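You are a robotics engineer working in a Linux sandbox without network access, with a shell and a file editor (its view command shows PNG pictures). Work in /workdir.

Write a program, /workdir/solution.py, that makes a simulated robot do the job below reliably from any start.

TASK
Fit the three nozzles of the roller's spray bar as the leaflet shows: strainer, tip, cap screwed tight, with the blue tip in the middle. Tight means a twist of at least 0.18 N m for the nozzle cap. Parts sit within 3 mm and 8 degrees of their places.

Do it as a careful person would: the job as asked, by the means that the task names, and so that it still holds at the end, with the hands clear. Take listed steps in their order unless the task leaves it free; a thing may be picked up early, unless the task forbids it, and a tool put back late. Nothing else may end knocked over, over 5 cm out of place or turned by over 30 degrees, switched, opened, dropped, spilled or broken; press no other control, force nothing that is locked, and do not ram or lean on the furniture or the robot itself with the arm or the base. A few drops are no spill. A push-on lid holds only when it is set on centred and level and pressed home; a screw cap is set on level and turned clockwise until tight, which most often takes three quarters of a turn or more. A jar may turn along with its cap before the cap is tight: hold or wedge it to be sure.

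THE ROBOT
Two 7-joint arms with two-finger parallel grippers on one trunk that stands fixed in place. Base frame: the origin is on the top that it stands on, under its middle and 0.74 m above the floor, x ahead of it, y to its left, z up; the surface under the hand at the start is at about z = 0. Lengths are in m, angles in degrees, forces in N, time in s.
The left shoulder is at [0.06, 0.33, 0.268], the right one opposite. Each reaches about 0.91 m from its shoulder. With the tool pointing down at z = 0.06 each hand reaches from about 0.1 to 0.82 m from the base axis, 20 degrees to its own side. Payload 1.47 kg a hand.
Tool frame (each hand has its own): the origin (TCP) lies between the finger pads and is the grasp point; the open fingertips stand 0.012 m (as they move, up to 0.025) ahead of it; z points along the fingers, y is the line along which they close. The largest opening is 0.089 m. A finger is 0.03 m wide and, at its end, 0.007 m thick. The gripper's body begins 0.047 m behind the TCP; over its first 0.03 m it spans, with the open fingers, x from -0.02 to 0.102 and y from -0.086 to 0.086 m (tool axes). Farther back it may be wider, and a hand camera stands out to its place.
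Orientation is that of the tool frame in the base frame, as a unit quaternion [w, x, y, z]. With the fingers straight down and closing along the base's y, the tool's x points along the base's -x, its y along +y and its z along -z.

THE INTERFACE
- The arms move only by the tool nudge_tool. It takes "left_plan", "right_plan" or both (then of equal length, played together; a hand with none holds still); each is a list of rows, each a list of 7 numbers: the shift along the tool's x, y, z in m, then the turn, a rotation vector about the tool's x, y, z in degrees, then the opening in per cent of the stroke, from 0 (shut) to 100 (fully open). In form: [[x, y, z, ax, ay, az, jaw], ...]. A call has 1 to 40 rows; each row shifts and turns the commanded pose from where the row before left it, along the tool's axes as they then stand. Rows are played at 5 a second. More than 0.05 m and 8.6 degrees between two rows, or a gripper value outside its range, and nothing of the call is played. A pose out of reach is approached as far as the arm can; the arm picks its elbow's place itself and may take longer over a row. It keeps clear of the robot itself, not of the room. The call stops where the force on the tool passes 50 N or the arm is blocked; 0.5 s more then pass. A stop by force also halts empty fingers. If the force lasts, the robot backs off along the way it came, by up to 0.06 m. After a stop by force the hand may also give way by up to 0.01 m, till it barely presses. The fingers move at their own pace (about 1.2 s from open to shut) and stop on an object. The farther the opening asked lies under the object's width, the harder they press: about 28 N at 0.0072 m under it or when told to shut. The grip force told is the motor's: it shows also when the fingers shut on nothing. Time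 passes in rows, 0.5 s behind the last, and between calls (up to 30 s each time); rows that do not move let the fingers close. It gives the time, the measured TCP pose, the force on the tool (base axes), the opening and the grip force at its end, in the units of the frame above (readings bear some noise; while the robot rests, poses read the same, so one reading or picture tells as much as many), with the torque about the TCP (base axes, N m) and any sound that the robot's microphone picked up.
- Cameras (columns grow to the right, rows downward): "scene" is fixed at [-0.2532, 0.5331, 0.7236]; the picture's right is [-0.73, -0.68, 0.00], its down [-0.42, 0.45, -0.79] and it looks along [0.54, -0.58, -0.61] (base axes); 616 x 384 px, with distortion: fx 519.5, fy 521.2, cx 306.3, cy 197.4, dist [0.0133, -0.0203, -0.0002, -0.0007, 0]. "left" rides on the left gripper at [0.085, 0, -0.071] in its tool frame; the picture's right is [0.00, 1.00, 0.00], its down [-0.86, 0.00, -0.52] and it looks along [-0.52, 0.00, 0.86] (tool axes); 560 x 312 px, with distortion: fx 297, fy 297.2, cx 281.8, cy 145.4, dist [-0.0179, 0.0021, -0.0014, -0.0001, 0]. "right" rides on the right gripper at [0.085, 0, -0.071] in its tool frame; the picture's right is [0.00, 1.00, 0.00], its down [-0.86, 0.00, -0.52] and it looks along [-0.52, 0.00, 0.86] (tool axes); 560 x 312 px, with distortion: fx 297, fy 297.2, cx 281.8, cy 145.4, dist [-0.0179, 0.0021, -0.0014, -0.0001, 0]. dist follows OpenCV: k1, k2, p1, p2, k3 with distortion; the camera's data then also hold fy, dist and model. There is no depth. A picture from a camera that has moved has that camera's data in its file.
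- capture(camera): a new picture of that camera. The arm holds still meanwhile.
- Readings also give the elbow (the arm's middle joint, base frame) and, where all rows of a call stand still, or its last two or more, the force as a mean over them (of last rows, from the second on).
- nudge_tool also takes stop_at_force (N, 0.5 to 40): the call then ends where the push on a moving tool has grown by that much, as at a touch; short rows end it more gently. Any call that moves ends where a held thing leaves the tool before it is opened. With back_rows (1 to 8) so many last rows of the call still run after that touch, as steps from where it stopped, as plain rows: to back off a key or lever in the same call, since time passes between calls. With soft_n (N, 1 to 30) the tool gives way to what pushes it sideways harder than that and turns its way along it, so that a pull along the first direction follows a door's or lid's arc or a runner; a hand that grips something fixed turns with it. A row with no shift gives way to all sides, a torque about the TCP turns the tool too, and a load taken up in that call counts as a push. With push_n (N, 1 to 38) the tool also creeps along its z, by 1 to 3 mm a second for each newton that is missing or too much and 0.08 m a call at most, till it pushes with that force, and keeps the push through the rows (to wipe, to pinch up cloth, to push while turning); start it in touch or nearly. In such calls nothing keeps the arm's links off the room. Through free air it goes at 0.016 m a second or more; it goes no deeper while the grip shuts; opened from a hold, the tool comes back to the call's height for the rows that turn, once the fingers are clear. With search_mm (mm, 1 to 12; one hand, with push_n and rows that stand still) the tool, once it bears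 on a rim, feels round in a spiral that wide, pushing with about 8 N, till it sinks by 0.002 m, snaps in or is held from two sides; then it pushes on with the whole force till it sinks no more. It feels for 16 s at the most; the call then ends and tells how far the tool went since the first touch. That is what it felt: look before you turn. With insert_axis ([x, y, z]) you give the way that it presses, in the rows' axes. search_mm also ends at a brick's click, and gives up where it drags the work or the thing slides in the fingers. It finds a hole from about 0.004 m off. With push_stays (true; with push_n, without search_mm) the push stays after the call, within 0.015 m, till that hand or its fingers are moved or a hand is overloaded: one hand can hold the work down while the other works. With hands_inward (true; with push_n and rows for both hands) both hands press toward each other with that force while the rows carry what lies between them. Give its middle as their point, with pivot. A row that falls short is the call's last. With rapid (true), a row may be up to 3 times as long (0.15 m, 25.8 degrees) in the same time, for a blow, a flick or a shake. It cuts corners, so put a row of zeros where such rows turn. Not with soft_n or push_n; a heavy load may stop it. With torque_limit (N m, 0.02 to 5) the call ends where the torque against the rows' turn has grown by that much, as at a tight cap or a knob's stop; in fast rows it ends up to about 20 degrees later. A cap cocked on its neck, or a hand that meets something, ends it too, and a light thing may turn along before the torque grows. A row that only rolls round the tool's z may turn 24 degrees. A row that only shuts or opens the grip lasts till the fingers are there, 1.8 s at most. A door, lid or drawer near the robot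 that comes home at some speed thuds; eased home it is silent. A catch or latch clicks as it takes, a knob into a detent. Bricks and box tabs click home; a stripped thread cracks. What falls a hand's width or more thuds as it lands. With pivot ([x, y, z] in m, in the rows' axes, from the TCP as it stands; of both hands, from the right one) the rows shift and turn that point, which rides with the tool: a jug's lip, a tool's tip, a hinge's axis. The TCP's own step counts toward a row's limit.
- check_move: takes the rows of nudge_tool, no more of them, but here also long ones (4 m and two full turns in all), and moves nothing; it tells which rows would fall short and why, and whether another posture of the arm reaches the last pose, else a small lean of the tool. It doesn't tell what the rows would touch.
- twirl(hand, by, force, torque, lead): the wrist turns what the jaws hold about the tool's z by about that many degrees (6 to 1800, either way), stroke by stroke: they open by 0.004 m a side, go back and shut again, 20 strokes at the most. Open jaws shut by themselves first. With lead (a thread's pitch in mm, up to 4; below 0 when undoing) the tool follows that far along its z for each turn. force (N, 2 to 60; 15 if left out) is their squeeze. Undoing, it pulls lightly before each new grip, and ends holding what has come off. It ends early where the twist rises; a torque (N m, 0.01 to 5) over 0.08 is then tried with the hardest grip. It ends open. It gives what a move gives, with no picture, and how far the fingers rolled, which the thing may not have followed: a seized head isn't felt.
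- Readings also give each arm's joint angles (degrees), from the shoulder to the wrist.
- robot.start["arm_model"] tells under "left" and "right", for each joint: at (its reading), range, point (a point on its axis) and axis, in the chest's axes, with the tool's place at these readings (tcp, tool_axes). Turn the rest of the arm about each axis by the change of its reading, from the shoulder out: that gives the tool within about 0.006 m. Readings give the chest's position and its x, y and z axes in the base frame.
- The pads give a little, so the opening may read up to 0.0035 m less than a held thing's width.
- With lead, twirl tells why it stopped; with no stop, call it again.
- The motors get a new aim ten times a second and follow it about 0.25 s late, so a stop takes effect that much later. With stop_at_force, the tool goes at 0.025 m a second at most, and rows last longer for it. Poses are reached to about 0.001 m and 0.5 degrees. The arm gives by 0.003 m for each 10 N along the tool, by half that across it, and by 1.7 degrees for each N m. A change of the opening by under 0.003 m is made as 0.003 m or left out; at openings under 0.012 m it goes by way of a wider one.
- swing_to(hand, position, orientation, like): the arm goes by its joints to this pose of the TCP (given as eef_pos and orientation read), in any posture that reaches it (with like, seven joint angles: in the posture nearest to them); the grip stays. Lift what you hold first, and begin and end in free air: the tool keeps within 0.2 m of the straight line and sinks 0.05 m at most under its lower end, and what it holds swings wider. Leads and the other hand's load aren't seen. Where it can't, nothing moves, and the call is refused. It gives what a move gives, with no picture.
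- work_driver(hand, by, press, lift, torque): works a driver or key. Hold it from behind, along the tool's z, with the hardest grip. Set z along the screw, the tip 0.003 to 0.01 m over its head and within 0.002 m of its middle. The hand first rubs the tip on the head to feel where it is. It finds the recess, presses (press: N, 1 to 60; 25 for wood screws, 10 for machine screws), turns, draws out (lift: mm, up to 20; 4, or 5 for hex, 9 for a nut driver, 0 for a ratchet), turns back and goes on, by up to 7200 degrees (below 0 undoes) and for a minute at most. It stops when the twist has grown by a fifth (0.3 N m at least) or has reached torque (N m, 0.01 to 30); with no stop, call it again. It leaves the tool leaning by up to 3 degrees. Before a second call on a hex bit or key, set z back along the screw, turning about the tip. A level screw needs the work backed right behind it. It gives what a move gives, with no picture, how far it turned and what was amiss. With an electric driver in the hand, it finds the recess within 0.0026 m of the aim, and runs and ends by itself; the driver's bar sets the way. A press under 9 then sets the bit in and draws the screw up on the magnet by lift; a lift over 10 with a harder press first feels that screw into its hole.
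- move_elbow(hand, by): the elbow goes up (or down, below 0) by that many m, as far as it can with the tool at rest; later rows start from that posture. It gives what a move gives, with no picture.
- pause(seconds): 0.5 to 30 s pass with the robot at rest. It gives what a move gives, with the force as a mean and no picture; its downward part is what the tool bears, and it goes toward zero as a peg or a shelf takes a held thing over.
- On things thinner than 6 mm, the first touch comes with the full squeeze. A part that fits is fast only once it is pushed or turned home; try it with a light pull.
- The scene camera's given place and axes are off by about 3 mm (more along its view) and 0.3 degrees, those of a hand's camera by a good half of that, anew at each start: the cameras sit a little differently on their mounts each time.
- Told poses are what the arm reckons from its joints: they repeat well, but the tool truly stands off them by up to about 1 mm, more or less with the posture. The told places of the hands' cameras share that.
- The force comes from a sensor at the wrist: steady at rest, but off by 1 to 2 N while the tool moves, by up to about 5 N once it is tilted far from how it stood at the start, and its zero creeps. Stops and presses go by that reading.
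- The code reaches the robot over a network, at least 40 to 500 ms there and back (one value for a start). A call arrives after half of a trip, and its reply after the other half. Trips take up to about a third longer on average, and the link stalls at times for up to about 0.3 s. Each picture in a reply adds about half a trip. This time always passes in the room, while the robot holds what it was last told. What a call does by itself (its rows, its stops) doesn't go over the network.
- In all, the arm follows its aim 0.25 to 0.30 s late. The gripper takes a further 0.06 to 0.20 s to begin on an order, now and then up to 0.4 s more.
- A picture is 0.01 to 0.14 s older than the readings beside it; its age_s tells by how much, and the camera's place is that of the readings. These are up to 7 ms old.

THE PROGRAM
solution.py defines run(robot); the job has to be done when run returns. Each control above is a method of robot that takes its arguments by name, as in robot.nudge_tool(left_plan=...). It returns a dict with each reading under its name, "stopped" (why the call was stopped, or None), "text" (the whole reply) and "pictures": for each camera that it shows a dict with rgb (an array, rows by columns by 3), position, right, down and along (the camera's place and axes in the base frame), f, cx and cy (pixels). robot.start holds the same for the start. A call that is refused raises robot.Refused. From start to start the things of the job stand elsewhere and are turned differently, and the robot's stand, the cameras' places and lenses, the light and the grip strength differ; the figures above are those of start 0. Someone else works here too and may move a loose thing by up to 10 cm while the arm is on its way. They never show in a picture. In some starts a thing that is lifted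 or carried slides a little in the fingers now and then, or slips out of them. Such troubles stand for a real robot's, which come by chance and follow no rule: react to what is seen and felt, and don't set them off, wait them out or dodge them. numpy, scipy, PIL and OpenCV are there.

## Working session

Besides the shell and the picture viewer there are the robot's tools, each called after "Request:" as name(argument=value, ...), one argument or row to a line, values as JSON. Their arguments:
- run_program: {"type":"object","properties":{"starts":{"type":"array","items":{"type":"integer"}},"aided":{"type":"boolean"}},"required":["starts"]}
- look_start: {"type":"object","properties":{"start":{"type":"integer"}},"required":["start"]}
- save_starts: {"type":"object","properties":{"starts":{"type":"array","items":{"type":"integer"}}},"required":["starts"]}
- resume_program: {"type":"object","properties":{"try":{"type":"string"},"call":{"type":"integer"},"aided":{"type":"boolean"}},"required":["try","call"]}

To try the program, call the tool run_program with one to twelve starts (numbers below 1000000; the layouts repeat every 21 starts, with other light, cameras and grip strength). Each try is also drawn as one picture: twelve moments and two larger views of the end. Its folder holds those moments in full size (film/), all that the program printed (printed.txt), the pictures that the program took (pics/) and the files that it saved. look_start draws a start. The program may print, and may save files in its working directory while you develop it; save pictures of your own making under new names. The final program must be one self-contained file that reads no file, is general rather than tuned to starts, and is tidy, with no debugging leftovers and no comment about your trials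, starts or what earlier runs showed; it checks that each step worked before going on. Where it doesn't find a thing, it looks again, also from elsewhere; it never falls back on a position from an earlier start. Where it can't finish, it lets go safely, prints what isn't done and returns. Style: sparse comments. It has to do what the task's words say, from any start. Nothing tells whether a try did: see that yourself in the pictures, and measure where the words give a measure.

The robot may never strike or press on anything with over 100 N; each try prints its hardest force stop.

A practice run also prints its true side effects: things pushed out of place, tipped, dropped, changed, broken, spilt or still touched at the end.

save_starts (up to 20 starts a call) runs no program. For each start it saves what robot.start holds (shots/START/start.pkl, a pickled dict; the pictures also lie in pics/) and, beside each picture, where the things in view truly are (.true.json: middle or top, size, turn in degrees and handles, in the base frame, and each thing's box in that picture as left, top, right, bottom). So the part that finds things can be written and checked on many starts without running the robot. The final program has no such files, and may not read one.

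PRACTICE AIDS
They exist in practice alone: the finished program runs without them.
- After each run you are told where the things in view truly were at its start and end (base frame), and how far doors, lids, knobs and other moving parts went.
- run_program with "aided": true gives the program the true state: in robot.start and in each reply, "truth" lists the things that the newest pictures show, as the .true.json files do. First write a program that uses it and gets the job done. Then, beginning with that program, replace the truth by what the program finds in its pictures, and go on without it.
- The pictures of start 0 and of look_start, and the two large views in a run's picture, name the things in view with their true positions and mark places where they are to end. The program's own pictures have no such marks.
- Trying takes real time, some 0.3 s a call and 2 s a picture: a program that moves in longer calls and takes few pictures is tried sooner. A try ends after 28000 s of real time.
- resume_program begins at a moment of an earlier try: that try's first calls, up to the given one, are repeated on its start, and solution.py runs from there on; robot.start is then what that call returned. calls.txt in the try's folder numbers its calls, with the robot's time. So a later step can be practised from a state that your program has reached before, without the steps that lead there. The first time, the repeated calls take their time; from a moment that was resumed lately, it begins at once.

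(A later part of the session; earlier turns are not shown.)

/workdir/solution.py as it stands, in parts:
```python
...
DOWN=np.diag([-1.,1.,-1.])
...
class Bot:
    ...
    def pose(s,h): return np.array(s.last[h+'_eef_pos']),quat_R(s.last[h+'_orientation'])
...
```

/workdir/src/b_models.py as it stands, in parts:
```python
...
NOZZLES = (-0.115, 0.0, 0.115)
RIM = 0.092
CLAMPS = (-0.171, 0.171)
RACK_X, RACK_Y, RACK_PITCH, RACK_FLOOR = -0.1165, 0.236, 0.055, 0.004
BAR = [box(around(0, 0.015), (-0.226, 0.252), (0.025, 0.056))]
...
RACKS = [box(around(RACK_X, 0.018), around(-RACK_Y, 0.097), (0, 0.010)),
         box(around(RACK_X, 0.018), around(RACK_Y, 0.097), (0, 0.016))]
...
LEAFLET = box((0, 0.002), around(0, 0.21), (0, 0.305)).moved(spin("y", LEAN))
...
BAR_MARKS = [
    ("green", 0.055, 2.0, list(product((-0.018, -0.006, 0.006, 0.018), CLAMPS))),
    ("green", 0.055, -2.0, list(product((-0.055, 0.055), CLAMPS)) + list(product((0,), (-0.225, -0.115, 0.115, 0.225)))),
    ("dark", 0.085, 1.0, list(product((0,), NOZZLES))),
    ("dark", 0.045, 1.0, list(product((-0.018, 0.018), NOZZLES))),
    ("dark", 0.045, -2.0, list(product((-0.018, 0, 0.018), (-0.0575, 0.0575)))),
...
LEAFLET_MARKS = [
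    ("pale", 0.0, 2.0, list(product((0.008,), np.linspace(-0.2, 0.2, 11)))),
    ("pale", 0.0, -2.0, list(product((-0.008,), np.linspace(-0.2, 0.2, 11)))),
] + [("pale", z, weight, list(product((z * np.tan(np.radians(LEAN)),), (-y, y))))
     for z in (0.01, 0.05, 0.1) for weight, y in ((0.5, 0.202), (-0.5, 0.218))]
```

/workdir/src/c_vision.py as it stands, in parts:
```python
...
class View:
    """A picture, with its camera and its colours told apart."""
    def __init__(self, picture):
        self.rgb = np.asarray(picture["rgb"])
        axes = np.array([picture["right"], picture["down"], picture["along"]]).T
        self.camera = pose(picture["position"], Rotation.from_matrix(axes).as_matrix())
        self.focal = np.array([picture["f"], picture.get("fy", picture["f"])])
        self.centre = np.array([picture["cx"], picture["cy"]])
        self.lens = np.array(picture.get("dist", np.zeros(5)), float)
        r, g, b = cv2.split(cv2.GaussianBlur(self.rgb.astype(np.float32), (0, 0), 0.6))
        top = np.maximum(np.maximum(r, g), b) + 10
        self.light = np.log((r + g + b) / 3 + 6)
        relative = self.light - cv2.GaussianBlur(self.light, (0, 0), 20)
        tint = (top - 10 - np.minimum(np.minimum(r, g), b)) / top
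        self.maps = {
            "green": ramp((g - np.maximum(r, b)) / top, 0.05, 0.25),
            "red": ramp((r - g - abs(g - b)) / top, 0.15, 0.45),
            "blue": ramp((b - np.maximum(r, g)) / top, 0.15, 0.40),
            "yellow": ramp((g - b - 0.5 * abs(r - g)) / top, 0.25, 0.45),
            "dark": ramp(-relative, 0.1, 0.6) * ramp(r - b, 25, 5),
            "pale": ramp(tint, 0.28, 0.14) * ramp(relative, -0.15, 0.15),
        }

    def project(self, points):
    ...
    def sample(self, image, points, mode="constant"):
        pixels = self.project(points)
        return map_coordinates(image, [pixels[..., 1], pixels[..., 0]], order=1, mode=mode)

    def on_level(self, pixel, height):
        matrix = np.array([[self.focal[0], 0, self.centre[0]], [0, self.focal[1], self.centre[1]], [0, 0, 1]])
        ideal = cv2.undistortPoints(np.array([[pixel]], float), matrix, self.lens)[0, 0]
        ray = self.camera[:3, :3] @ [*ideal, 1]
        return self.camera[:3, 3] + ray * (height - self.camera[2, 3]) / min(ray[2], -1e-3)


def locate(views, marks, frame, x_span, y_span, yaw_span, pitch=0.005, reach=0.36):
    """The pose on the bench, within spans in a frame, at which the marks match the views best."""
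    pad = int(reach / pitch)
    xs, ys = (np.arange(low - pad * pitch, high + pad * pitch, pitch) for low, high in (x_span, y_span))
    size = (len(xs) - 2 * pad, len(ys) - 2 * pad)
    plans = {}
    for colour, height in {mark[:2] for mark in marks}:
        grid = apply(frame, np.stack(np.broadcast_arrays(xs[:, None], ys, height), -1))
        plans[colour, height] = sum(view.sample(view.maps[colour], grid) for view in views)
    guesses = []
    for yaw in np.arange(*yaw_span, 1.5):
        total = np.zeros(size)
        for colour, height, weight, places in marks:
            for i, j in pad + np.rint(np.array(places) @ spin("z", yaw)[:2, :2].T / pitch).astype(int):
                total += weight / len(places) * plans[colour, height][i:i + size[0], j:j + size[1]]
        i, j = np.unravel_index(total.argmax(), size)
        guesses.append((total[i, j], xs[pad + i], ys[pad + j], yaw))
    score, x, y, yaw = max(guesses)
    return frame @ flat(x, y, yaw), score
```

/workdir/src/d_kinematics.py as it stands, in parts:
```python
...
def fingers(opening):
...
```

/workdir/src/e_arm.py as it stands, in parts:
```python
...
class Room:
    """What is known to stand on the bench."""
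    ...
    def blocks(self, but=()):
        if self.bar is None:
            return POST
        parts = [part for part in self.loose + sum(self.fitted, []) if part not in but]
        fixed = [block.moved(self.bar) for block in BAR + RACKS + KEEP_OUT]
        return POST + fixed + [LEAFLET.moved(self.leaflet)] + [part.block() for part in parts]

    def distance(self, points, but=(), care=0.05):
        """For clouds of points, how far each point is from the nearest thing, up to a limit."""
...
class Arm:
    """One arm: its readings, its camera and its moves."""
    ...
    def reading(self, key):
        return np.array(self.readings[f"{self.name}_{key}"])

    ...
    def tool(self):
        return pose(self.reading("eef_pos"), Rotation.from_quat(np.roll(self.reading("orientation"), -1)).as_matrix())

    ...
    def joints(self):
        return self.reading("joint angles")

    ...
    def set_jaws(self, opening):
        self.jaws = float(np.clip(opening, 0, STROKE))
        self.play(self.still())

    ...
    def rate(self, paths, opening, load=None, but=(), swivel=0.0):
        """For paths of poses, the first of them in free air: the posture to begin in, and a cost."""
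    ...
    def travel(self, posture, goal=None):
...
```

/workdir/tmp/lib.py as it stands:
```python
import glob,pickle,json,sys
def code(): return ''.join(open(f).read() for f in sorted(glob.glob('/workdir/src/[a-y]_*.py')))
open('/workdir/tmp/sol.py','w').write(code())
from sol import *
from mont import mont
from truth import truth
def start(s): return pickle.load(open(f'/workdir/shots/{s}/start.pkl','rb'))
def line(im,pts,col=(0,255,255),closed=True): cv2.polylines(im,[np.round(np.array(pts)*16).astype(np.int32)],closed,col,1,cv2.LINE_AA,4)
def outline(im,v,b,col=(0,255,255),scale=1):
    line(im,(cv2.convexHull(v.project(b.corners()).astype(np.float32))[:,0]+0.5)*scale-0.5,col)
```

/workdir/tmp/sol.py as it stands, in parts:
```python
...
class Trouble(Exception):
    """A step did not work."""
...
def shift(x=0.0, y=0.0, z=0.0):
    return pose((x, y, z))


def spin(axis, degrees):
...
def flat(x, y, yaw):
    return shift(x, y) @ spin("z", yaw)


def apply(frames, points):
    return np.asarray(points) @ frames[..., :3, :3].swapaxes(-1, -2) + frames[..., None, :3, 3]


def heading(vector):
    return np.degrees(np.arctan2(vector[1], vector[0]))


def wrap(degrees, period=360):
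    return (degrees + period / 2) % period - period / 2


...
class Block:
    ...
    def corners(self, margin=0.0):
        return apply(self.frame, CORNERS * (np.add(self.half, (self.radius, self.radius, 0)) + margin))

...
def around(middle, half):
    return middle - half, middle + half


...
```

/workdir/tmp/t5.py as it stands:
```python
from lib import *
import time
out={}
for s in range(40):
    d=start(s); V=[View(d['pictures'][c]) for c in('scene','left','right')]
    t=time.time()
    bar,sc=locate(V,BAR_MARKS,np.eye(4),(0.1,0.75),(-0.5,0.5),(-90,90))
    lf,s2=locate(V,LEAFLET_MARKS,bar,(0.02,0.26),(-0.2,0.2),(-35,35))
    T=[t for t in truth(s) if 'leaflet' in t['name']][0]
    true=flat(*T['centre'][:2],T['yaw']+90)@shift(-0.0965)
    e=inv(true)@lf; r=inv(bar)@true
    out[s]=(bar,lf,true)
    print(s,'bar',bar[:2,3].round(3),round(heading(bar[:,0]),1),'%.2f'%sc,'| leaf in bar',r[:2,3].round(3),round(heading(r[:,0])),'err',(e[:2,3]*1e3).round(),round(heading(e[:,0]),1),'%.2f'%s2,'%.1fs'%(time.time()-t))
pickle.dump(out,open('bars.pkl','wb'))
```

```bash
cd /workdir/src; cat >> b_models.py <<'E'


def circle(radius, height, count=24):
    angles = np.linspace(0, 2 * np.pi, count, endpoint=False)
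    return np.stack([radius * np.cos(angles), radius * np.sin(angles), np.full(count, height)], 1)


def turned(*rings):
    """Convex pieces of a turned part from rings in mm: height, radius, colouring up to the next."""
    return [(np.vstack([circle(r0, z0), circle(r1, z1)]) / 1000, shade)
            for (z0, r0, shade), (z1, r1, _) in zip(rings, rings[1:]) if shade is not None]


@dataclass(eq=False)
class Kind:
    """A sort of part. Its frame lies in its foot, z along its axis, a cap's wings along x."""
    name: str
    colour: str
    pieces: list
    height: float
    radius: float
    seat: float      # the height of its foot once it is set on the nozzle
    rests: tuple     # the tilts at which it comes to rest
    holds: tuple     # where it can be gripped: height, width; the first is for fitting it
    winged: bool = False

    def __post_init__(self):
        self.points = np.vstack([points for points, _ in self.pieces])


TIP_PIECES = turned((0, 4.2, 1), (6, 4.5, None), (6, 10.5, 1), (8.7, 10.5, None), (8.7, 6.5, 1), (19.5, 6.5, 1),
                    (21, 5, None), (21.1, 2.2, 0), (21.2, 2.2, None))
STRAINER = Kind("strainer", "green",
                turned((0, 6.2, 1), (2.5, 6.5, 0), (24, 6.5, None), (24, 7.2, 1), (28, 7.2, None), (28, 10.5, 1),
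                       (31, 10.5, None), (31.1, 5, 0.7), (31.2, 5, None)),
                0.031, 0.0105, 0.0645, (0, 82, 180), ((0.0295, 0.021), (0.012, 0.013)))
RED, BLUE = (Kind(f"{colour} tip", colour, TIP_PIECES, 0.021, 0.0105, 0.0895, (0, 42, 110, 180),
                  ((0.0155, 0.013), (0.0074, 0.021))) for colour in ("red", "blue"))
CAP = Kind("cap", "yellow",
           turned((-0.1, 12, 0.7), (0, 12, None), (0, 16.5, 1), (18.5, 16.5, None), (18.6, 7, 0), (18.7, 7, None))
           + [(box(around(0, 0.023), around(0, 0.0025), (0.001, 0.0165)).corners(), 1)],
           0.0185, 0.0165, 0.0868, (0, 90, 180), ((0.011, 0.033),), winged=True)
STEPS = ((STRAINER,) * 3, (RED, BLUE, RED), (CAP,) * 3)


@dataclass(eq=False)
class Part:
    kind: Kind
    frame: np.ndarray
    score: float = 0.0

    @property
    def middle(self):
        return self.frame[:3, 3] + self.frame[:3, 2] * self.kind.height / 2

    @property
    def tilt(self):
        return np.degrees(np.arccos(self.frame[2, 2].clip(-1, 1)))

    def moved(self, frame):
        return Part(self.kind, frame @ self.frame, self.score)

    def points(self):
        return apply(self.frame, self.kind.points)

    def blocks(self):
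        body = box((0, 0), (0, 0), (0, self.kind.height), self.kind.radius)
        wings = [box(around(0, 0.023), around(0, 0.0025), (0, self.kind.height))] * self.kind.winged
        return [block.moved(self.frame) for block in [body] + wings]


def resting(kind, tilt, roll=0.0):
    """A part that rests on the level zero, its middle over the origin."""
    part = Part(kind, spin("y", tilt) @ spin("z", roll) @ shift(z=-kind.height / 2))
    return part.moved(shift(z=-part.points()[:, 2].min()))
E
sed -i 's/\[part.block() for part in parts\]/[block for part in parts for block in part.blocks()]/' e_arm.py
python - <<'E'
s=open('c_vision.py').read()
s=s.replace('''        self.lens = np''','''        self.tool, self.opening = None, STROKE
        self.lens = np''')
s=s.replace('''

def locate(''','''
    def cover(self, blocks, margin):
        """Which pixels show none of the blocks."""
        clear = np.ones(self.light.shape, np.float32)
        for block in blocks:
            outline = cv2.convexHull(np.rint(self.project(block.corners(margin))).astype(np.int32))
            cv2.fillConvexPoly(clear, outline, 0)
        return clear

    def past_fingers(self):
        return self.cover([block.moved(self.tool) for block in fingers(self.opening)], 0.0005)

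    def scale(self, point):
        """Pixels to the metre at a point."""
        return self.focal[0] / max((point - self.camera[:3, 3]) @ self.camera[:3, 2], 0.02)


def locate(''')
s+='''

def find_bore(view, guess):
    """The middle of a bare nozzle's black bore near a guess, or None."""
    middle = np.array([*guess[:2], BORE_HEIGHT])
    for span, pitch in ((0.014, 0.0007), (0.0008, 0.0001)):
        steps = np.arange(-span, span + pitch / 2, pitch)
        middles = middle + list(product(steps, steps, [0]))
        inner, outer = (view.sample(view.light, middles[:, None] + circle(BORE + step, 0, 48), "nearest")
                        for step in (-0.001, 0.001))
        contrast = np.tanh((outer - inner) / 0.6).mean(1)
        middle = middles[contrast.argmax()]
    return middle if contrast.max() > 0.35 else None


class Patch:
    """The piece of a picture round a part, in which its drawn shape is held against its colour."""

    def __init__(self, view, colour, clear, place):
        self.view, self.scale = view, view.scale(place)
        half = int(0.045 * self.scale) + 3
        middle = np.rint(view.project(place)).astype(int)
        self.corner, self.size = middle - half, 2 * half + 1
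        crop = np.hstack([np.eye(2), -self.corner[:, None]])
        self.seen, self.clear = (cv2.warpAffine(image, crop, (self.size,) * 2) for image in (colour, clear))
        self.brush = cv2.getStructuringElement(cv2.MORPH_ELLIPSE, (2 * int(0.004 * self.scale + 1) + 1,) * 2)

    def draw(self, part):
        fine = 4 if self.size < 120 else 2
        canvas = np.zeros((self.size * fine,) * 2, np.uint8)
        points = part.points()
        cuts = np.cumsum([len(piece) for piece, _ in part.kind.pieces])[:-1]
        pixels = np.split(np.rint(((self.view.project(points) - self.corner + 0.5) * fine - 0.5) * 16).astype(np.int32), cuts)
        facing = np.sign((self.view.camera[:3, 3] - part.middle) @ part.frame[:3, 2])
        for index in np.argsort([facing * piece[:, 2].mean() for piece, _ in part.kind.pieces]):
            cv2.fillConvexPoly(canvas, cv2.convexHull(pixels[index]), 255 * part.kind.pieces[index][1], cv2.LINE_8, 4)
        return cv2.resize(canvas, (self.size,) * 2, interpolation=cv2.INTER_AREA).astype(np.float32) / 255

    def score(self, part):
        """The overlap of shape and colour; zero if too much of the part is hidden."""
        shape = self.draw(part)
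        near = cv2.dilate(shape, self.brush) * self.clear
        if (shape * self.clear).sum() <= 0.5 * shape.sum():
            return 0.0
        return float((np.minimum(shape, self.seen) * near).sum() / (np.maximum(shape, self.seen) * near).sum())

    def slide(self, part):
        """The part, moved level to where its shape matches best."""
        shape = self.draw(part)
        votes = cv2.filter2D((2 * self.seen - 1) * self.clear, -1, shape - 0.5 * (cv2.dilate(shape, self.brush) - shape),
                             borderType=cv2.BORDER_CONSTANT)
        move = np.array(cv2.minMaxLoc(votes)[3]) - self.size // 2
        return part.moved(pose(self.view.on_level(self.view.project(part.middle) + move, part.middle[2]) - part.middle))

    def fit(self, part, leeway, axes=np.eye(3)):
        """Adjust a part's pose by about the leeway: m along the axes, then degrees about them."""
        pivot, leeway = pose(part.middle, axes), np.array(leeway, float)
        free = np.flatnonzero(leeway)
        steps = np.repeat([0.6 / self.scale, 4.0], 3)[free]
        weights = (cv2.dilate(self.draw(part), self.brush, iterations=2) > 0) * self.clear

        def posed(values):
            motion = np.zeros(6)
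            motion[free] = values * steps
            return part.moved(pivot @ pose(motion[:3], Rotation.from_rotvec(motion[3:], degrees=True).as_matrix()) @ inv(pivot))

        def misses(values):
            difference = cv2.GaussianBlur((self.draw(posed(values)) - self.seen) * weights, (0, 0), 1.0)
            return np.concatenate([difference.ravel(), values * steps / leeway[free]])

        values = np.zeros(len(free))
        for _ in range(12):
            slopes = np.stack([misses(values + unit) - misses(values - unit) for unit in np.eye(len(free))], 1) / 2
            move = np.linalg.lstsq(slopes, -misses(values), rcond=None)[0]
            values += move / max(1, abs(move).max() / 4)
            if abs(move).max() < 0.05:
                break
        result = posed(values)
        result.score = self.score(result)
        return result


def floor_under(part, bar):
    """The height on which a part stands at its place: the bench, a rack or the floor of a rack's hole."""
    x, y, _ = apply(inv(bar), [part.middle])[0]
    for rack in RACKS:
        if rack.distance(np.array([x, y, 0.005])) < 0:
            hole = wrap(abs(y) - RACK_Y, RACK_PITCH)
            return RACK_FLOOR if np.hypot(x - RACK_X, hole) < 0.008 and part.tilt < 10 else 2 * rack.half[2]
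    return 0.0


def fit_loose(patch, kind, pixel, bar):
    """The way of resting that best explains a patch of a kind's colour."""
    guesses = []
    for tilt in kind.rests:
        level = tilt % 180 == 0
        yaws = (range(0, 180, 20) if kind.winged else [0]) if level else range(0, 360, 20)
        for yaw, roll in product(yaws, (50, 90, 130) if kind.winged and not level else [0]):
            part = resting(kind, tilt, roll).moved(spin("z", yaw))
            part = patch.slide(part.moved(shift(*patch.view.on_level(pixel, part.middle[2])[:2])))
            guesses.append((patch.score(part) + 0.04 * (tilt == 0), tilt, part))
    fits = []
    for tilt in kind.rests:
        score, _, part = max((guess for guess in guesses if guess[1] == tilt), key=lambda guess: guess[0])
        if score > max(0.35, max(guess[0] for guess in guesses) - 0.15):
            for floor in (0.0, RACK_FLOOR, *(2 * rack.half[2] for rack in RACKS)):
                raised = part.moved(pose(patch.view.on_level(patch.view.project(part.middle), part.middle[2] + floor) - part.middle))
                if floor == 0 or floor_under(raised, bar) == floor:
                    fit = patch.fit(raised, (0.01, 0.01, 0, 0, 0, 40 * (kind.winged or tilt % 180 > 0)))
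                    fits.append((fit.score + 0.04 * (tilt == 0) - 0.1 * (floor_under(fit, bar) != floor), fit))
    return max(fits, key=lambda fit: fit[0])[1] if fits else None


def find_loose(view, room, kinds):
    """The parts of these kinds that a hand's picture shows on the bench."""
    hidden = [block.moved(room.bar) for block in BAR] + [LEAFLET.moved(room.leaflet)]
    hidden += [block for part in sum(room.fitted, []) for block in part.blocks()]
    clear = view.past_fingers() * view.cover(hidden, 0.002)
    found = []
    for kind in kinds:
        colour = view.maps[kind.colour] * clear
        left = (colour > 0.5).astype(np.uint8)
        for _ in range(12):
            _, labels, stats, _ = cv2.connectedComponentsWithStats(left)
            if len(stats) < 2 or stats[1:, 4].max() < 12:
                break
            blob = labels == 1 + stats[1:, 4].argmax()
            depth = cv2.distanceTransform(blob.astype(np.uint8), cv2.DIST_L2, 3)
            pixel = np.array(cv2.minMaxLoc(depth)[3], float)
            place = view.on_level(pixel, kind.height / 2)
            x, y, _ = apply(inv(room.bar), [place])[0]
            size = blob.sum() / (np.pi * (kind.radius * view.scale(place)) ** 2)
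            part = None
            if -0.48 < x < 0.26 and abs(y) < 0.75 and 0.15 < size < 6:
                patch = Patch(view, colour, clear, place)
                part = fit_loose(patch, kind, pixel, room.bar)
            if part is not None and part.score > 0.55 and all(norm(part.middle - known.middle) > 0.015 for known in found):
                found.append(part)
                left *= view.cover(part.blocks(), 0.001).astype(np.uint8)
            else:
                left[blob] = 0
    return found
'''
open('c_vision.py','w').write(s)
s=open('b_models.py').read()
s=s.replace("RIM = 0.092\n","RIM, BORE, BORE_HEIGHT = 0.092, 0.0076, 0.0905\n")
open('b_models.py','w').write(s)
E
cat > f_job.py <<'E'


# ---------------------------------------------------------------- the job

# Places in the bar frame to look down on, the likeliest first.
LOOKOUTS = [(-0.04, -0.17), (-0.04, 0.17), (-0.26, 0.17), (-0.26, -0.17), (-0.15, -0.45), (-0.15, 0.45), (-0.12, 0.0),
            (0.06, -0.35), (0.06, 0.0), (0.06, 0.35), (-0.34, 0.42), (-0.34, 0.0), (-0.34, -0.42)]


class Job:
    def __init__(self, robot):
        self.robot, self.room = robot, Room()
        readings = dict(robot.start)
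        self.arms = [Arm(robot, name, readings, self.room) for name in ("left", "right")]
        self.arms[0].other, self.arms[1].other = self.arms[::-1]
        self.active = None
        self.nozzles = {}

    def use(self, arm):
        if self.active is arm.other:
            arm.other.travel(arm.other.rest)
        self.active = arm

    def best(self, paths, costs, opening, load=None, but=(), arms=None):
        """The cheapest arm and path: cost, arm, index of the path, posture to begin in."""
        paths, costs = np.array(paths), np.broadcast_to(np.array(costs, float), len(paths))
        for swivels in ((0,), (-35, 35), (-70, 70)):
            options = []
            for arm, swivel in product(arms or self.arms, swivels):
                postures, extra = arm.rate(paths, opening, load, but, swivel)
                total = costs + extra + 0.4 * (arm is not self.active)
                options.append((total.min(), arm, total.argmin(), postures[total.argmin()]))
            choice = min(options, key=lambda option: option[0])
            if np.isfinite(choice[0]):
                return choice
        return None

    def look_from(self, tools, costs=0.0, arms=None):
        choice = self.best(np.array(tools)[:, None], costs, STROKE, arms=arms)
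        if choice is None:
            return None
        _, arm, index, posture = choice
        self.use(arm)
        if arm.jaws < STROKE:
            arm.set_jaws(STROKE)
        arm.travel(posture, tools[index])
        return arm.look()

    def look_down(self, x, y, height=0.42):
        yaws = np.arange(0, 360, 45)
        tools = [self.room.bar @ flat(x, y, yaw) @ shift(height / 7, 0, height) @ DOWN @ inv(LENS) for yaw in yaws]
        return self.look_from(tools, 2 * abs(np.sin(np.radians(yaws))))

    def place_furniture(self, views):
        self.room.bar, score = locate(views, BAR_MARKS, np.eye(4), (0.1, 0.75), (-0.55, 0.55), (-90, 90))
        self.room.leaflet, _ = locate(views, LEAFLET_MARKS, self.room.bar, (0.0, 0.26), (-0.25, 0.25), (-35, 35))
        return score

    def park(self, arm):
        side = -arm.chain.sense
        turn = np.clip(heading(self.room.bar[:, 0]) + 110 * side, -150, 150) * arm.chain.sense
        posture = np.array([turn, -15, 0, 55, 0, 100, 0])
        arm.travel(posture)
        arm.rest = posture

    def calibrate(self, arm):
        """Look at each bare nozzle from two sides, for its place and for the true place of the camera."""
        sightings = []
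        for index, y in enumerate(NOZZLES):
            nozzle = self.room.bar @ shift(0, y, RIM)
            for side in (90, -90)[::(-1) ** index]:
                yaws = np.arange(-60, 61, 20)
                tools = [nozzle @ spin("z", side + yaw) @ shift(0.05 * (index == 1), 0, 0.06) @ DOWN for yaw in yaws]
                view = self.look_from(tools, abs(yaws) / 20, [arm])
                bore = None if view is None else find_bore(view, nozzle[:3, 3])
                if bore is not None:
                    sightings.append((index, view, bore))
        if len(sightings) < 2:
            return

        def misses(values):
            result = [values[:3] / 0.002 * 0.0003]
            for index, view, bore in sightings:
                ray, offset = bore - view.camera[:3, 3], view.tool[:3, :3] @ values[:3]
                result.append((bore + offset - ray * offset[2] / ray[2])[:2] - values[3 + 2 * index:5 + 2 * index])
            return np.concatenate(result) * 1000

        start = apply(self.room.bar, [(0, y, 0) for y in NOZZLES])[:, :2].ravel()
        solution = least_squares(misses, np.concatenate([np.zeros(3), start]), x_scale=0.001, loss="soft_l1")
        arm.mount = arm.mount + solution.x[:3]
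        for (index, _, _), miss in zip(sightings, solution.fun[3:].reshape(-1, 2)):
            if norm(miss) < 1.2:
                self.nozzles[arm, index] = solution.x[3 + 2 * index:5 + 2 * index]

    def align_bar(self):
        ys = np.array([NOZZLES[index] for _, index in self.nozzles])
        if len({index for _, index in self.nozzles}) < len(NOZZLES):
            raise Trouble("the three bare nozzles were not all found")
        along, middle = np.polyfit(ys, list(self.nozzles.values()), 1)
        self.room.bar = flat(*middle, heading(along) - 90)
E
cat > ../tmp/build.sh <<'E'
#!/bin/bash
# usage: build.sh main.py  (dev build)   |   build.sh final
cd /workdir
if [ "$1" = final ]; then cat src/[a-y]_*.py > solution.py; else cat src/[a-y]_*.py tmp/dev.py "$@" > solution.py; fi
python -c "import ast;ast.parse(open('/workdir/solution.py').read())" && wc -l solution.py
E
chmod +x ../tmp/build.sh
cat > ../tmp/dev.py <<'E'


# ======== development hooks
import pickle, time, traceback
np.set_printoptions(precision=4, suppress=True, linewidth=200)
LOG = []
def mm(v): return np.round(np.array(v) * 1e3, 1)
_call = Arm.call
def call(self, control, **k):
    try: r = _call(self, control, **k)
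    except Trouble as e:
        print('  !!', self.name, e, k.get('like')); raise
    if control != 'pause':
        o = {a: b for a, b in k.items() if 'plan' not in a and a not in ('hand', 'position', 'orientation', 'like')}
        n = len(k.get(self.name + '_plan', []))
        print('   %5.1f' % self.readings['clock'], self.name[0], control[:5], n or '', o or '', mm(self.tool[:3, 3]), 'q', self.joints.round().astype(int), 'w', mm(self.reading('gripper_width')), 'F', self.reading('contact_force'), 'Mz', self.reading('moment')[2], (r or '')[:150], self.readings.get('sound') or '')
        self.readings.pop('sound', None)
    return r
Arm.call = call
_look = Arm.look
class Tap:
    def __init__(s, robot): s._r = robot; s.last = None; s.n = 0
    def __getattr__(s, k):
        a = getattr(s._r, k)
        if k in ('start', 'Refused'): return a
        def f(**kw):
            s.n += 1; r = a(**kw)
            if k == 'capture': s.last = r
            return r
        return f
def look(self):
    v = _look(self); r = self.robot.last
    d = dict(r['pictures'][self.name]); d['position'] = v.camera[:3, 3].copy()
    d.update(tool=v.tool, opening=v.opening, cam=self.name, truth=r.get('truth'), bar=self.room.bar, leaflet=self.room.leaflet, tag=traceback.extract_stack()[-2].name,
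             load=None if self.load is None else (self.load.kind.name, self.load.frame), fitted=[[(p.kind.name, p.frame) for p in f] for f in self.room.fitted], call=self.robot.n)
    LOG.append(d); v.index = len(LOG) - 1; print('   pic', len(LOG) - 1, d['tag'], 'call', self.robot.n)
    return v
Arm.look = look
def save(): pickle.dump(LOG, open('shots.pkl', 'wb'))
E
cat > ../tmp/m1.py <<'E'
def run(robot):
    job = Job(Tap(robot))
    try:
        views = [View(p) for p in robot.start['pictures'].values()]
        print('score', job.place_furniture(views))
        for arm in job.arms: job.park(arm)
        for x, y in LOOKOUTS[:7]:
            t = time.time(); v = job.look_down(x, y); print('lookout', x, y, v is not None, round(time.time() - t, 1))
            if v: views.append(v)
        print('score', job.place_furniture(views), job.room.bar[:2, 3], heading(job.room.bar[:, 0]))
        for arm in job.arms:
            m = arm.mount; job.calibrate(arm); print('mount', mm(arm.mount), mm(arm.mount - m))
        print({(a.name, i): mm(p).tolist() for (a, i), p in job.nozzles.items()})
        job.align_bar(); LOG[0]['final'] = (job.room.bar, job.room.leaflet)
    except Exception: traceback.print_exc()
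    save()
E
../tmp/build.sh tmp/m1.py
```

```text
912 solution.py
```

```bash
cd /workdir; python - <<'E'
s=open('tmp/dev.py').read()
s=s.replace("LOG = []\n","LOG = []\nsay = print\n_log = open('log.txt', 'w')\ndef print(*a): say(*a, file=_log, flush=True)\n")
open('tmp/dev.py','w').write(s)
E
sed -i 's/traceback.print_exc()/say(traceback.format_exc()[-600:])/' tmp/m1.py; tmp/build.sh tmp/m1.py
```

```text
915 solution.py
```

Request:
run_program(
  starts=[0],
  aided=true,
)

```text
start 0: the program ran to its end; ended at 141 s after 77 calls; force stops 0; side effects: none; picture: runs/016_start0/film.png
truly, at the start (base frame, m): nozzle strainer middle [0.256, 0.1, 0.016], turned -150.0 degrees; red spray tip middle [0.071, -0.175, 0.011], turned -18.0 degrees; nozzle strainer middle [0.222, -0.09, 0.016], turned -124.0 degrees; blue spray tip middle [0.231, 0.029, 0.011], turned 2.0 degrees; nozzle strainer middle [0.099, 0.126, 0.016], turned -104.0 degrees; red spray tip middle [0.378, -0.306, 0.011], turned -60.0 degrees; nozzle cap middle [0.383, 0.049, 0.009], turned -75.0 degrees; nozzle cap middle [0.289, -0.013, 0.009], turned 100.0 degrees; nozzle cap middle [0.158, -0.085, 0.009], turned 57.0 degrees; spray bar leaflet middle [0.551, 0.056, 0.133], turned -93.0 degrees; hose clips box middle [0.665, 0.47, 0.045], turned -84.0 degrees
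truly, at the end (base frame, m): nozzle strainer middle [0.256, 0.1, 0.016], turned -150.0 degrees; red spray tip middle [0.071, -0.175, 0.011], turned -18.0 degrees; nozzle strainer middle [0.222, -0.09, 0.016], turned -124.0 degrees; blue spray tip middle [0.231, 0.029, 0.011], turned 2.0 degrees; nozzle strainer middle [0.099, 0.126, 0.016], turned -104.0 degrees; red spray tip middle [0.378, -0.306, 0.011], turned -60.0 degrees; nozzle cap middle [0.383, 0.049, 0.009], turned -75.0 degrees; nozzle cap middle [0.289, -0.013, 0.009], turned 100.0 degrees; nozzle cap middle [0.158, -0.085, 0.009], turned 57.0 degrees; spray bar leaflet middle [0.551, 0.056, 0.133], turned -93.0 degrees
```

```bash
cd /workdir; grep -v "pic " runs/016_start0/log.txt | cut -c1-130
```

```text
score 5.86534902069252
     3.1 l swing   [289.8 645.4 554.6] q [-13 -27 -25  92 -14  90 -68] w 88.9 F [0.3 0.7 0.1] Mz -0.01  
     5.7 l swing   [-60.1 661.1 736.9] q [-106  -15   -2   55   -2  100    1] w 88.9 F [0.4 0.4 1. ] Mz 0.05  
     8.2 r swing   [ 404.1 -589.7  541.5] q [-30 -15  -5  86  -1  89 -70] w 88.9 F [ 0.2 -0.1  0.4] Mz 0.01  
    10.4 r swing   [ -61.1 -660.8  736.6] q [-106  -15   -2   55   -2  100    1] w 88.9 F [ 0.3  0.1 -0.1] Mz -0.02  
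    13.4 r swing   [ 316.5 -454.4  551. ] q [-11 -41  -1 105 -16  95  43] w 88.9 F [ 0.6 -0.6  0.2] Mz 0.01  
    16.1 r swing   [ 198.6 -164.6  315.2] q [ 87 -67   0 154 -32  91  86] w 88.9 F [ 0.5 -0.3  0.2] Mz 0.06  
lookout -0.04 -0.17 True 4.6
    20.4 r swing   [ 315.6 -453.9  550.4] q [-12 -41   0 105 -15  95  43] w 88.9 F [ 0.5 -0.3  0. ] Mz 0.01  
    23.2 r swing   [ -61.3 -661.6  736.7] q [-105  -15   -2   55   -2  100    1] w 88.9 F [ 0.3  0.2 -0.2] Mz -0.01  
    26.0 l swing   [308.2 452.7 551.4] q [-11 -42  -1 105 -16  96  42] w 88.9 F [ 0.1  0.6 -0.3] Mz -0.03  
    28.8 l swing   [199.5 174.8 314.6] q [ 88 -70  -1 155 -32  92  86] w 88.9 F [ 0.7  0.7 -0.2] Mz -0.06  
lookout -0.04 0.17 True 7.9
    32.0 l swing   [-21.3 175.1 314.8] q [138 -42   5 139 -17 108 139] w 88.9 F [ 0.5  1.  -0.7] Mz -0.08  
lookout -0.26 0.17 True 2.4
    35.2 l swing   [-20.6 175.  375. ] q [130 -41  10 128 -16 115 132] w 88.9 F [ 0.1  1.  -1.1] Mz -0.08  
    41.0 l swing   [205.7  29.5 416.1] q [  64  -25    0  110    0   95 -118] w 88.9 F [-0.2 -0.3  0.2] Mz 0.0  
    42.7 l swing   [ 170.4 -165.4  315.5] q [  64   15    0   87   28   93 -118] w 88.9 F [ 0.4 -0.8  1.4] Mz -0.06  
lookout -0.26 -0.17 True 6.7
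    46.7 l swing   [492.9  69.6 419.9] q [ 21   7   0  79  21  94 -88] w 88.9 F [ 0.3 -0.3  0.2] Mz -0.02  
    49.1 l swing   [522.7 458.1 530. ] q [ -2   0 -21  71  14  96 -59] w 88.9 F [ 0.3  0.7 -0.1] Mz -0.04  
    52.0 l swing   [259.9 709.  637.9] q [-63  -8  -3  63   6  98 -29] w 88.9 F [ 0.2  0.7 -0.2] Mz -0.02  
    53.6 l swing   [-60.5 660.7 737.1] q [-106  -15   -2   55   -2  100    1] w 88.9 F [0.1 0.  0.6] Mz 0.02  
    56.4 r swing   [ 200.7 -661.2  508.5] q [-60 -18  -2  89  -6 104  82] w 88.9 F [ 0.1 -0.6  0.1] Mz 0.0  
    58.8 r swing   [ 280.6 -445.1  314.7] q [-18 -20   1 122  -9 107 162] w 88.9 F [-0.2  0.  -0.1] Mz -0.02  
lookout -0.15 -0.45 True 9.5
    62.6 r swing   [ 198.7 -662.2  509.3] q [-62 -17  -1  88  -5 104  81] w 88.9 F [ 0.5  0.  -0.4] Mz 0.01  
    65.0 r swing   [ -61.4 -661.1  736.7] q [-106  -15   -2   55   -2  100    1] w 88.9 F [ 0.  -0.2 -0.4] Mz -0.01  
    69.9 l swing   [281.2 456.  315. ] q [-21 -19   1 122 -10 107 160] w 88.9 F [ 0.7 -0.6  1. ] Mz -0.05  
lookout -0.15 0.45 True 6.6
    74.4 l swing   [118.6   5.3 315.4] q [ 97 -29   4 134 -29  82 105] w 88.9 F [ 0.   0.6 -0.6] Mz -0.05  
lookout -0.12 0.0 True 2.8
score 18.912743793720438 [ 0.33 -0.01] 0.0
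    79.8 l swing   [ 330.3 -125.4  151.5] q [ 57  16   3 110  -1  55 -30] w 88.9 F [ 0.1 -0.4  0.3] Mz 0.0  
    85.6 l swing   [ 330.2 -124.9  152. ] q [ 61  16  -2 110   1  54 149] w 88.9 F [ 0.1 -0.3  0.4] Mz 0.0  
    88.8 l swing   [329.4 -60.1 151.9] q [ 58   6  -3 123   0  51 145] w 88.9 F [ 0.3 -0.2  0.3] Mz -0.01  
    94.8 l swing   [330.1  39.5 151.7] q [ 52  -8  -5 139  -1  49 -42] w 88.9 F [-0.3 -0.4  0.5] Mz 0.0  
    97.2 l swing   [329.8 105.5 151.9] q [ 40 -17   0 148   0  49 -50] w 88.9 F [0.8 0.2 0.3] Mz 0.01  
   102.9 l swing   [329.8 104.6 151.4] q [ 39 -17   1 148   0  49 130] w 88.9 F [ 0.2 -0.1  0.2] Mz -0.01  
mount [ 84.6  -0.2 -69.4] [0.3 0.4 1.4]
   107.5 l swing   [438.5 593.5 462.5] q [-34 -16  -1 101   0  75  66] w 88.9 F [ 0.   0.3 -0.2] Mz -0.02  
   110.5 l swing   [-59.6 662.  736.5] q [-106  -15   -2   55   -2  100    1] w 88.9 F [0.1 0.2 0.8] Mz 0.02  
   113.7 r swing   [ 427.3 -596.9  463.6] q [-34 -17  -1 102  -1  75  64] w 88.9 F [ 0.4 -0.5 -0.1] Mz 0.02  
   116.7 r swing   [ 330.8 -125.5  152.7] q [ 37 -19   0 150   0  50 127] w 88.9 F [-0.3 -0.3 -0.2] Mz 0.0  
   122.6 r swing   [ 330.4 -125.2  152.3] q [ 38 -19  -1 150  -1  50 -52] w 88.9 F [-0.1 -0.5 -0.1] Mz 0.0  
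   125.0 r swing   [330.7 -59.4 151.8] q [ 41 -10   4 142   1  49 -46] w 88.9 F [-0.2 -0.6 -0.4] Mz 0.0  
   130.9 r swing   [330.2  40.3 152.5] q [ 42   3  12 126  -1  50 144] w 88.9 F [-0.2 -0.6 -0.1] Mz -0.01  
   133.4 r swing   [330.7 104.4 151.7] q [ 57  13   1 114   0  53 148] w 88.9 F [-0.6 -0.5 -0.2] Mz -0.01  
   140.0 r swing   [330.4 104.9 151.8] q [ 57  13   1 114   0  53 -32] w 88.9 F [ 0.  -0.4 -0.2] Mz 0.0  
mount [ 85.3  -0.4 -68.2] [-0.4  0.1  2.2]
{('left', 0): [328.7, -115.0], ('left', 1): [329.0, 0.3], ('left', 2): [329.5, 115.2], ('right', 0): [329.3, -114.1], ('right', 1)
```

```bash
cd /workdir; python - <<'E'
s=open('src/c_vision.py').read()
s=s.replace("        plans[colour, height] = sum(view.sample(view.maps[colour], grid) for view in views)\n","        plans[colour, height] = cv2.GaussianBlur(sum(view.sample(view.maps[colour], grid) for view in views), (0, 0), 1.2)\n")
open('src/c_vision.py','w').write(s)
E
cd tmp; python t5.py | awk '{print}' | cut -c1-110 | sed -n '1,21p'; cd ..; tmp/build.sh tmp/m1.py
```

```text
0 bar [0.335 0.   ] -1.5 4.83 | leaf in bar [0.118 0.064] -2 err [2. 1.] 1.0 6.45 0.2s
1 bar [ 0.375 -0.12 ] 45.0 7.30 | leaf in bar [ 0.142 -0.029] -20 err [ 3. -0.] -0.0 5.91 0.3s
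2 bar [ 0.33  -0.055] 0.0 5.60 | leaf in bar [ 0.1   -0.078] 10 err [ 5. -3.] 0.0 5.46 0.3s
3 bar [ 0.33 -0.11] -1.5 4.37 | leaf in bar [0.073 0.132] -12 err [ 4. -6.] 0.5 6.15 0.3s
4 bar [ 0.33  -0.055] 0.0 5.11 | leaf in bar [0.149 0.081] 14 err [ 0. -1.] 0.5 7.09 0.3s
5 bar [ 0.325 -0.1  ] -1.5 4.45 | leaf in bar [0.118 0.011] -6 err [ 2. -1.] 0.5 7.21 0.2s
6 bar [ 0.44  -0.195] 46.5 6.58 | leaf in bar [ 0.138 -0.059] 14 err [-0.  9.] 0.0 6.36 0.2s
7 bar [ 0.325 -0.045] 1.5 3.52 | leaf in bar [0.044 0.064] -10 err [11.  2.] 4.5 3.30 0.3s
8 bar [0.33 0.09] 0.0 3.14 | leaf in bar [0.119 0.037] -7 err [ 1. -2.] 0.5 5.08 0.3s
9 bar [ 0.33 -0.2 ] 0.0 4.81 | leaf in bar [ 0.087 -0.042] -11 err [2. 2.] -0.0 6.62 0.3s
10 bar [ 0.325 -0.155] 0.0 5.39 | leaf in bar [ 0.098 -0.023] -13 err [-3. -2.] -1.0 6.15 0.2s
11 bar [0.45 0.18] -43.5 5.84 | leaf in bar [0.147 0.057] 0 err [ 3. -2.] -0.0 3.42 0.3s
12 bar [ 0.32  -0.105] 0.0 3.56 | leaf in bar [ 0.121 -0.063] 18 err [-0.  3.] -2.0 4.60 0.3s
13 bar [0.44 0.19] -45.0 7.32 | leaf in bar [0.085 0.098] -16 err [ 1. -3.] 0.5 4.81 0.3s
14 bar [ 0.285 -0.15 ] 0.0 3.47 | leaf in bar [ 0.082 -0.079] -8 err [ 8. -0.] -0.0 3.65 0.2s
15 bar [ 0.33 -0.05] -1.5 7.12 | leaf in bar [ 0.14  -0.003] -16 err [4. 4.] 0.0 6.18 0.2s
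16 bar [ 0.33  -0.005] 0.0 6.27 | leaf in bar [0.102 0.112] -10 err [ 3. -1.] -1.0 5.53 0.2s
17 bar [ 0.285 -0.15 ] -1.5 3.44 | leaf in bar [0.132 0.032] -6 err [2. 3.] 0.5 6.84 0.2s
18 bar [ 0.34 -0.05] 0.0 3.19 | leaf in bar [ 0.046 -0.006] -2 err [9. 1.] 1.5 3.87 0.2s
19 bar [ 0.375 -0.19 ] 45.0 7.10 | leaf in bar [ 0.062 -0.031] 3 err [ 3. -5.] -0.5 4.82 0.3s
20 bar [0.37  0.115] -45.0 6.05 | leaf in bar [0.14  0.045] 1 err [ 5. -0.] 0.0 6.03 0.2s
915 solution.py
```

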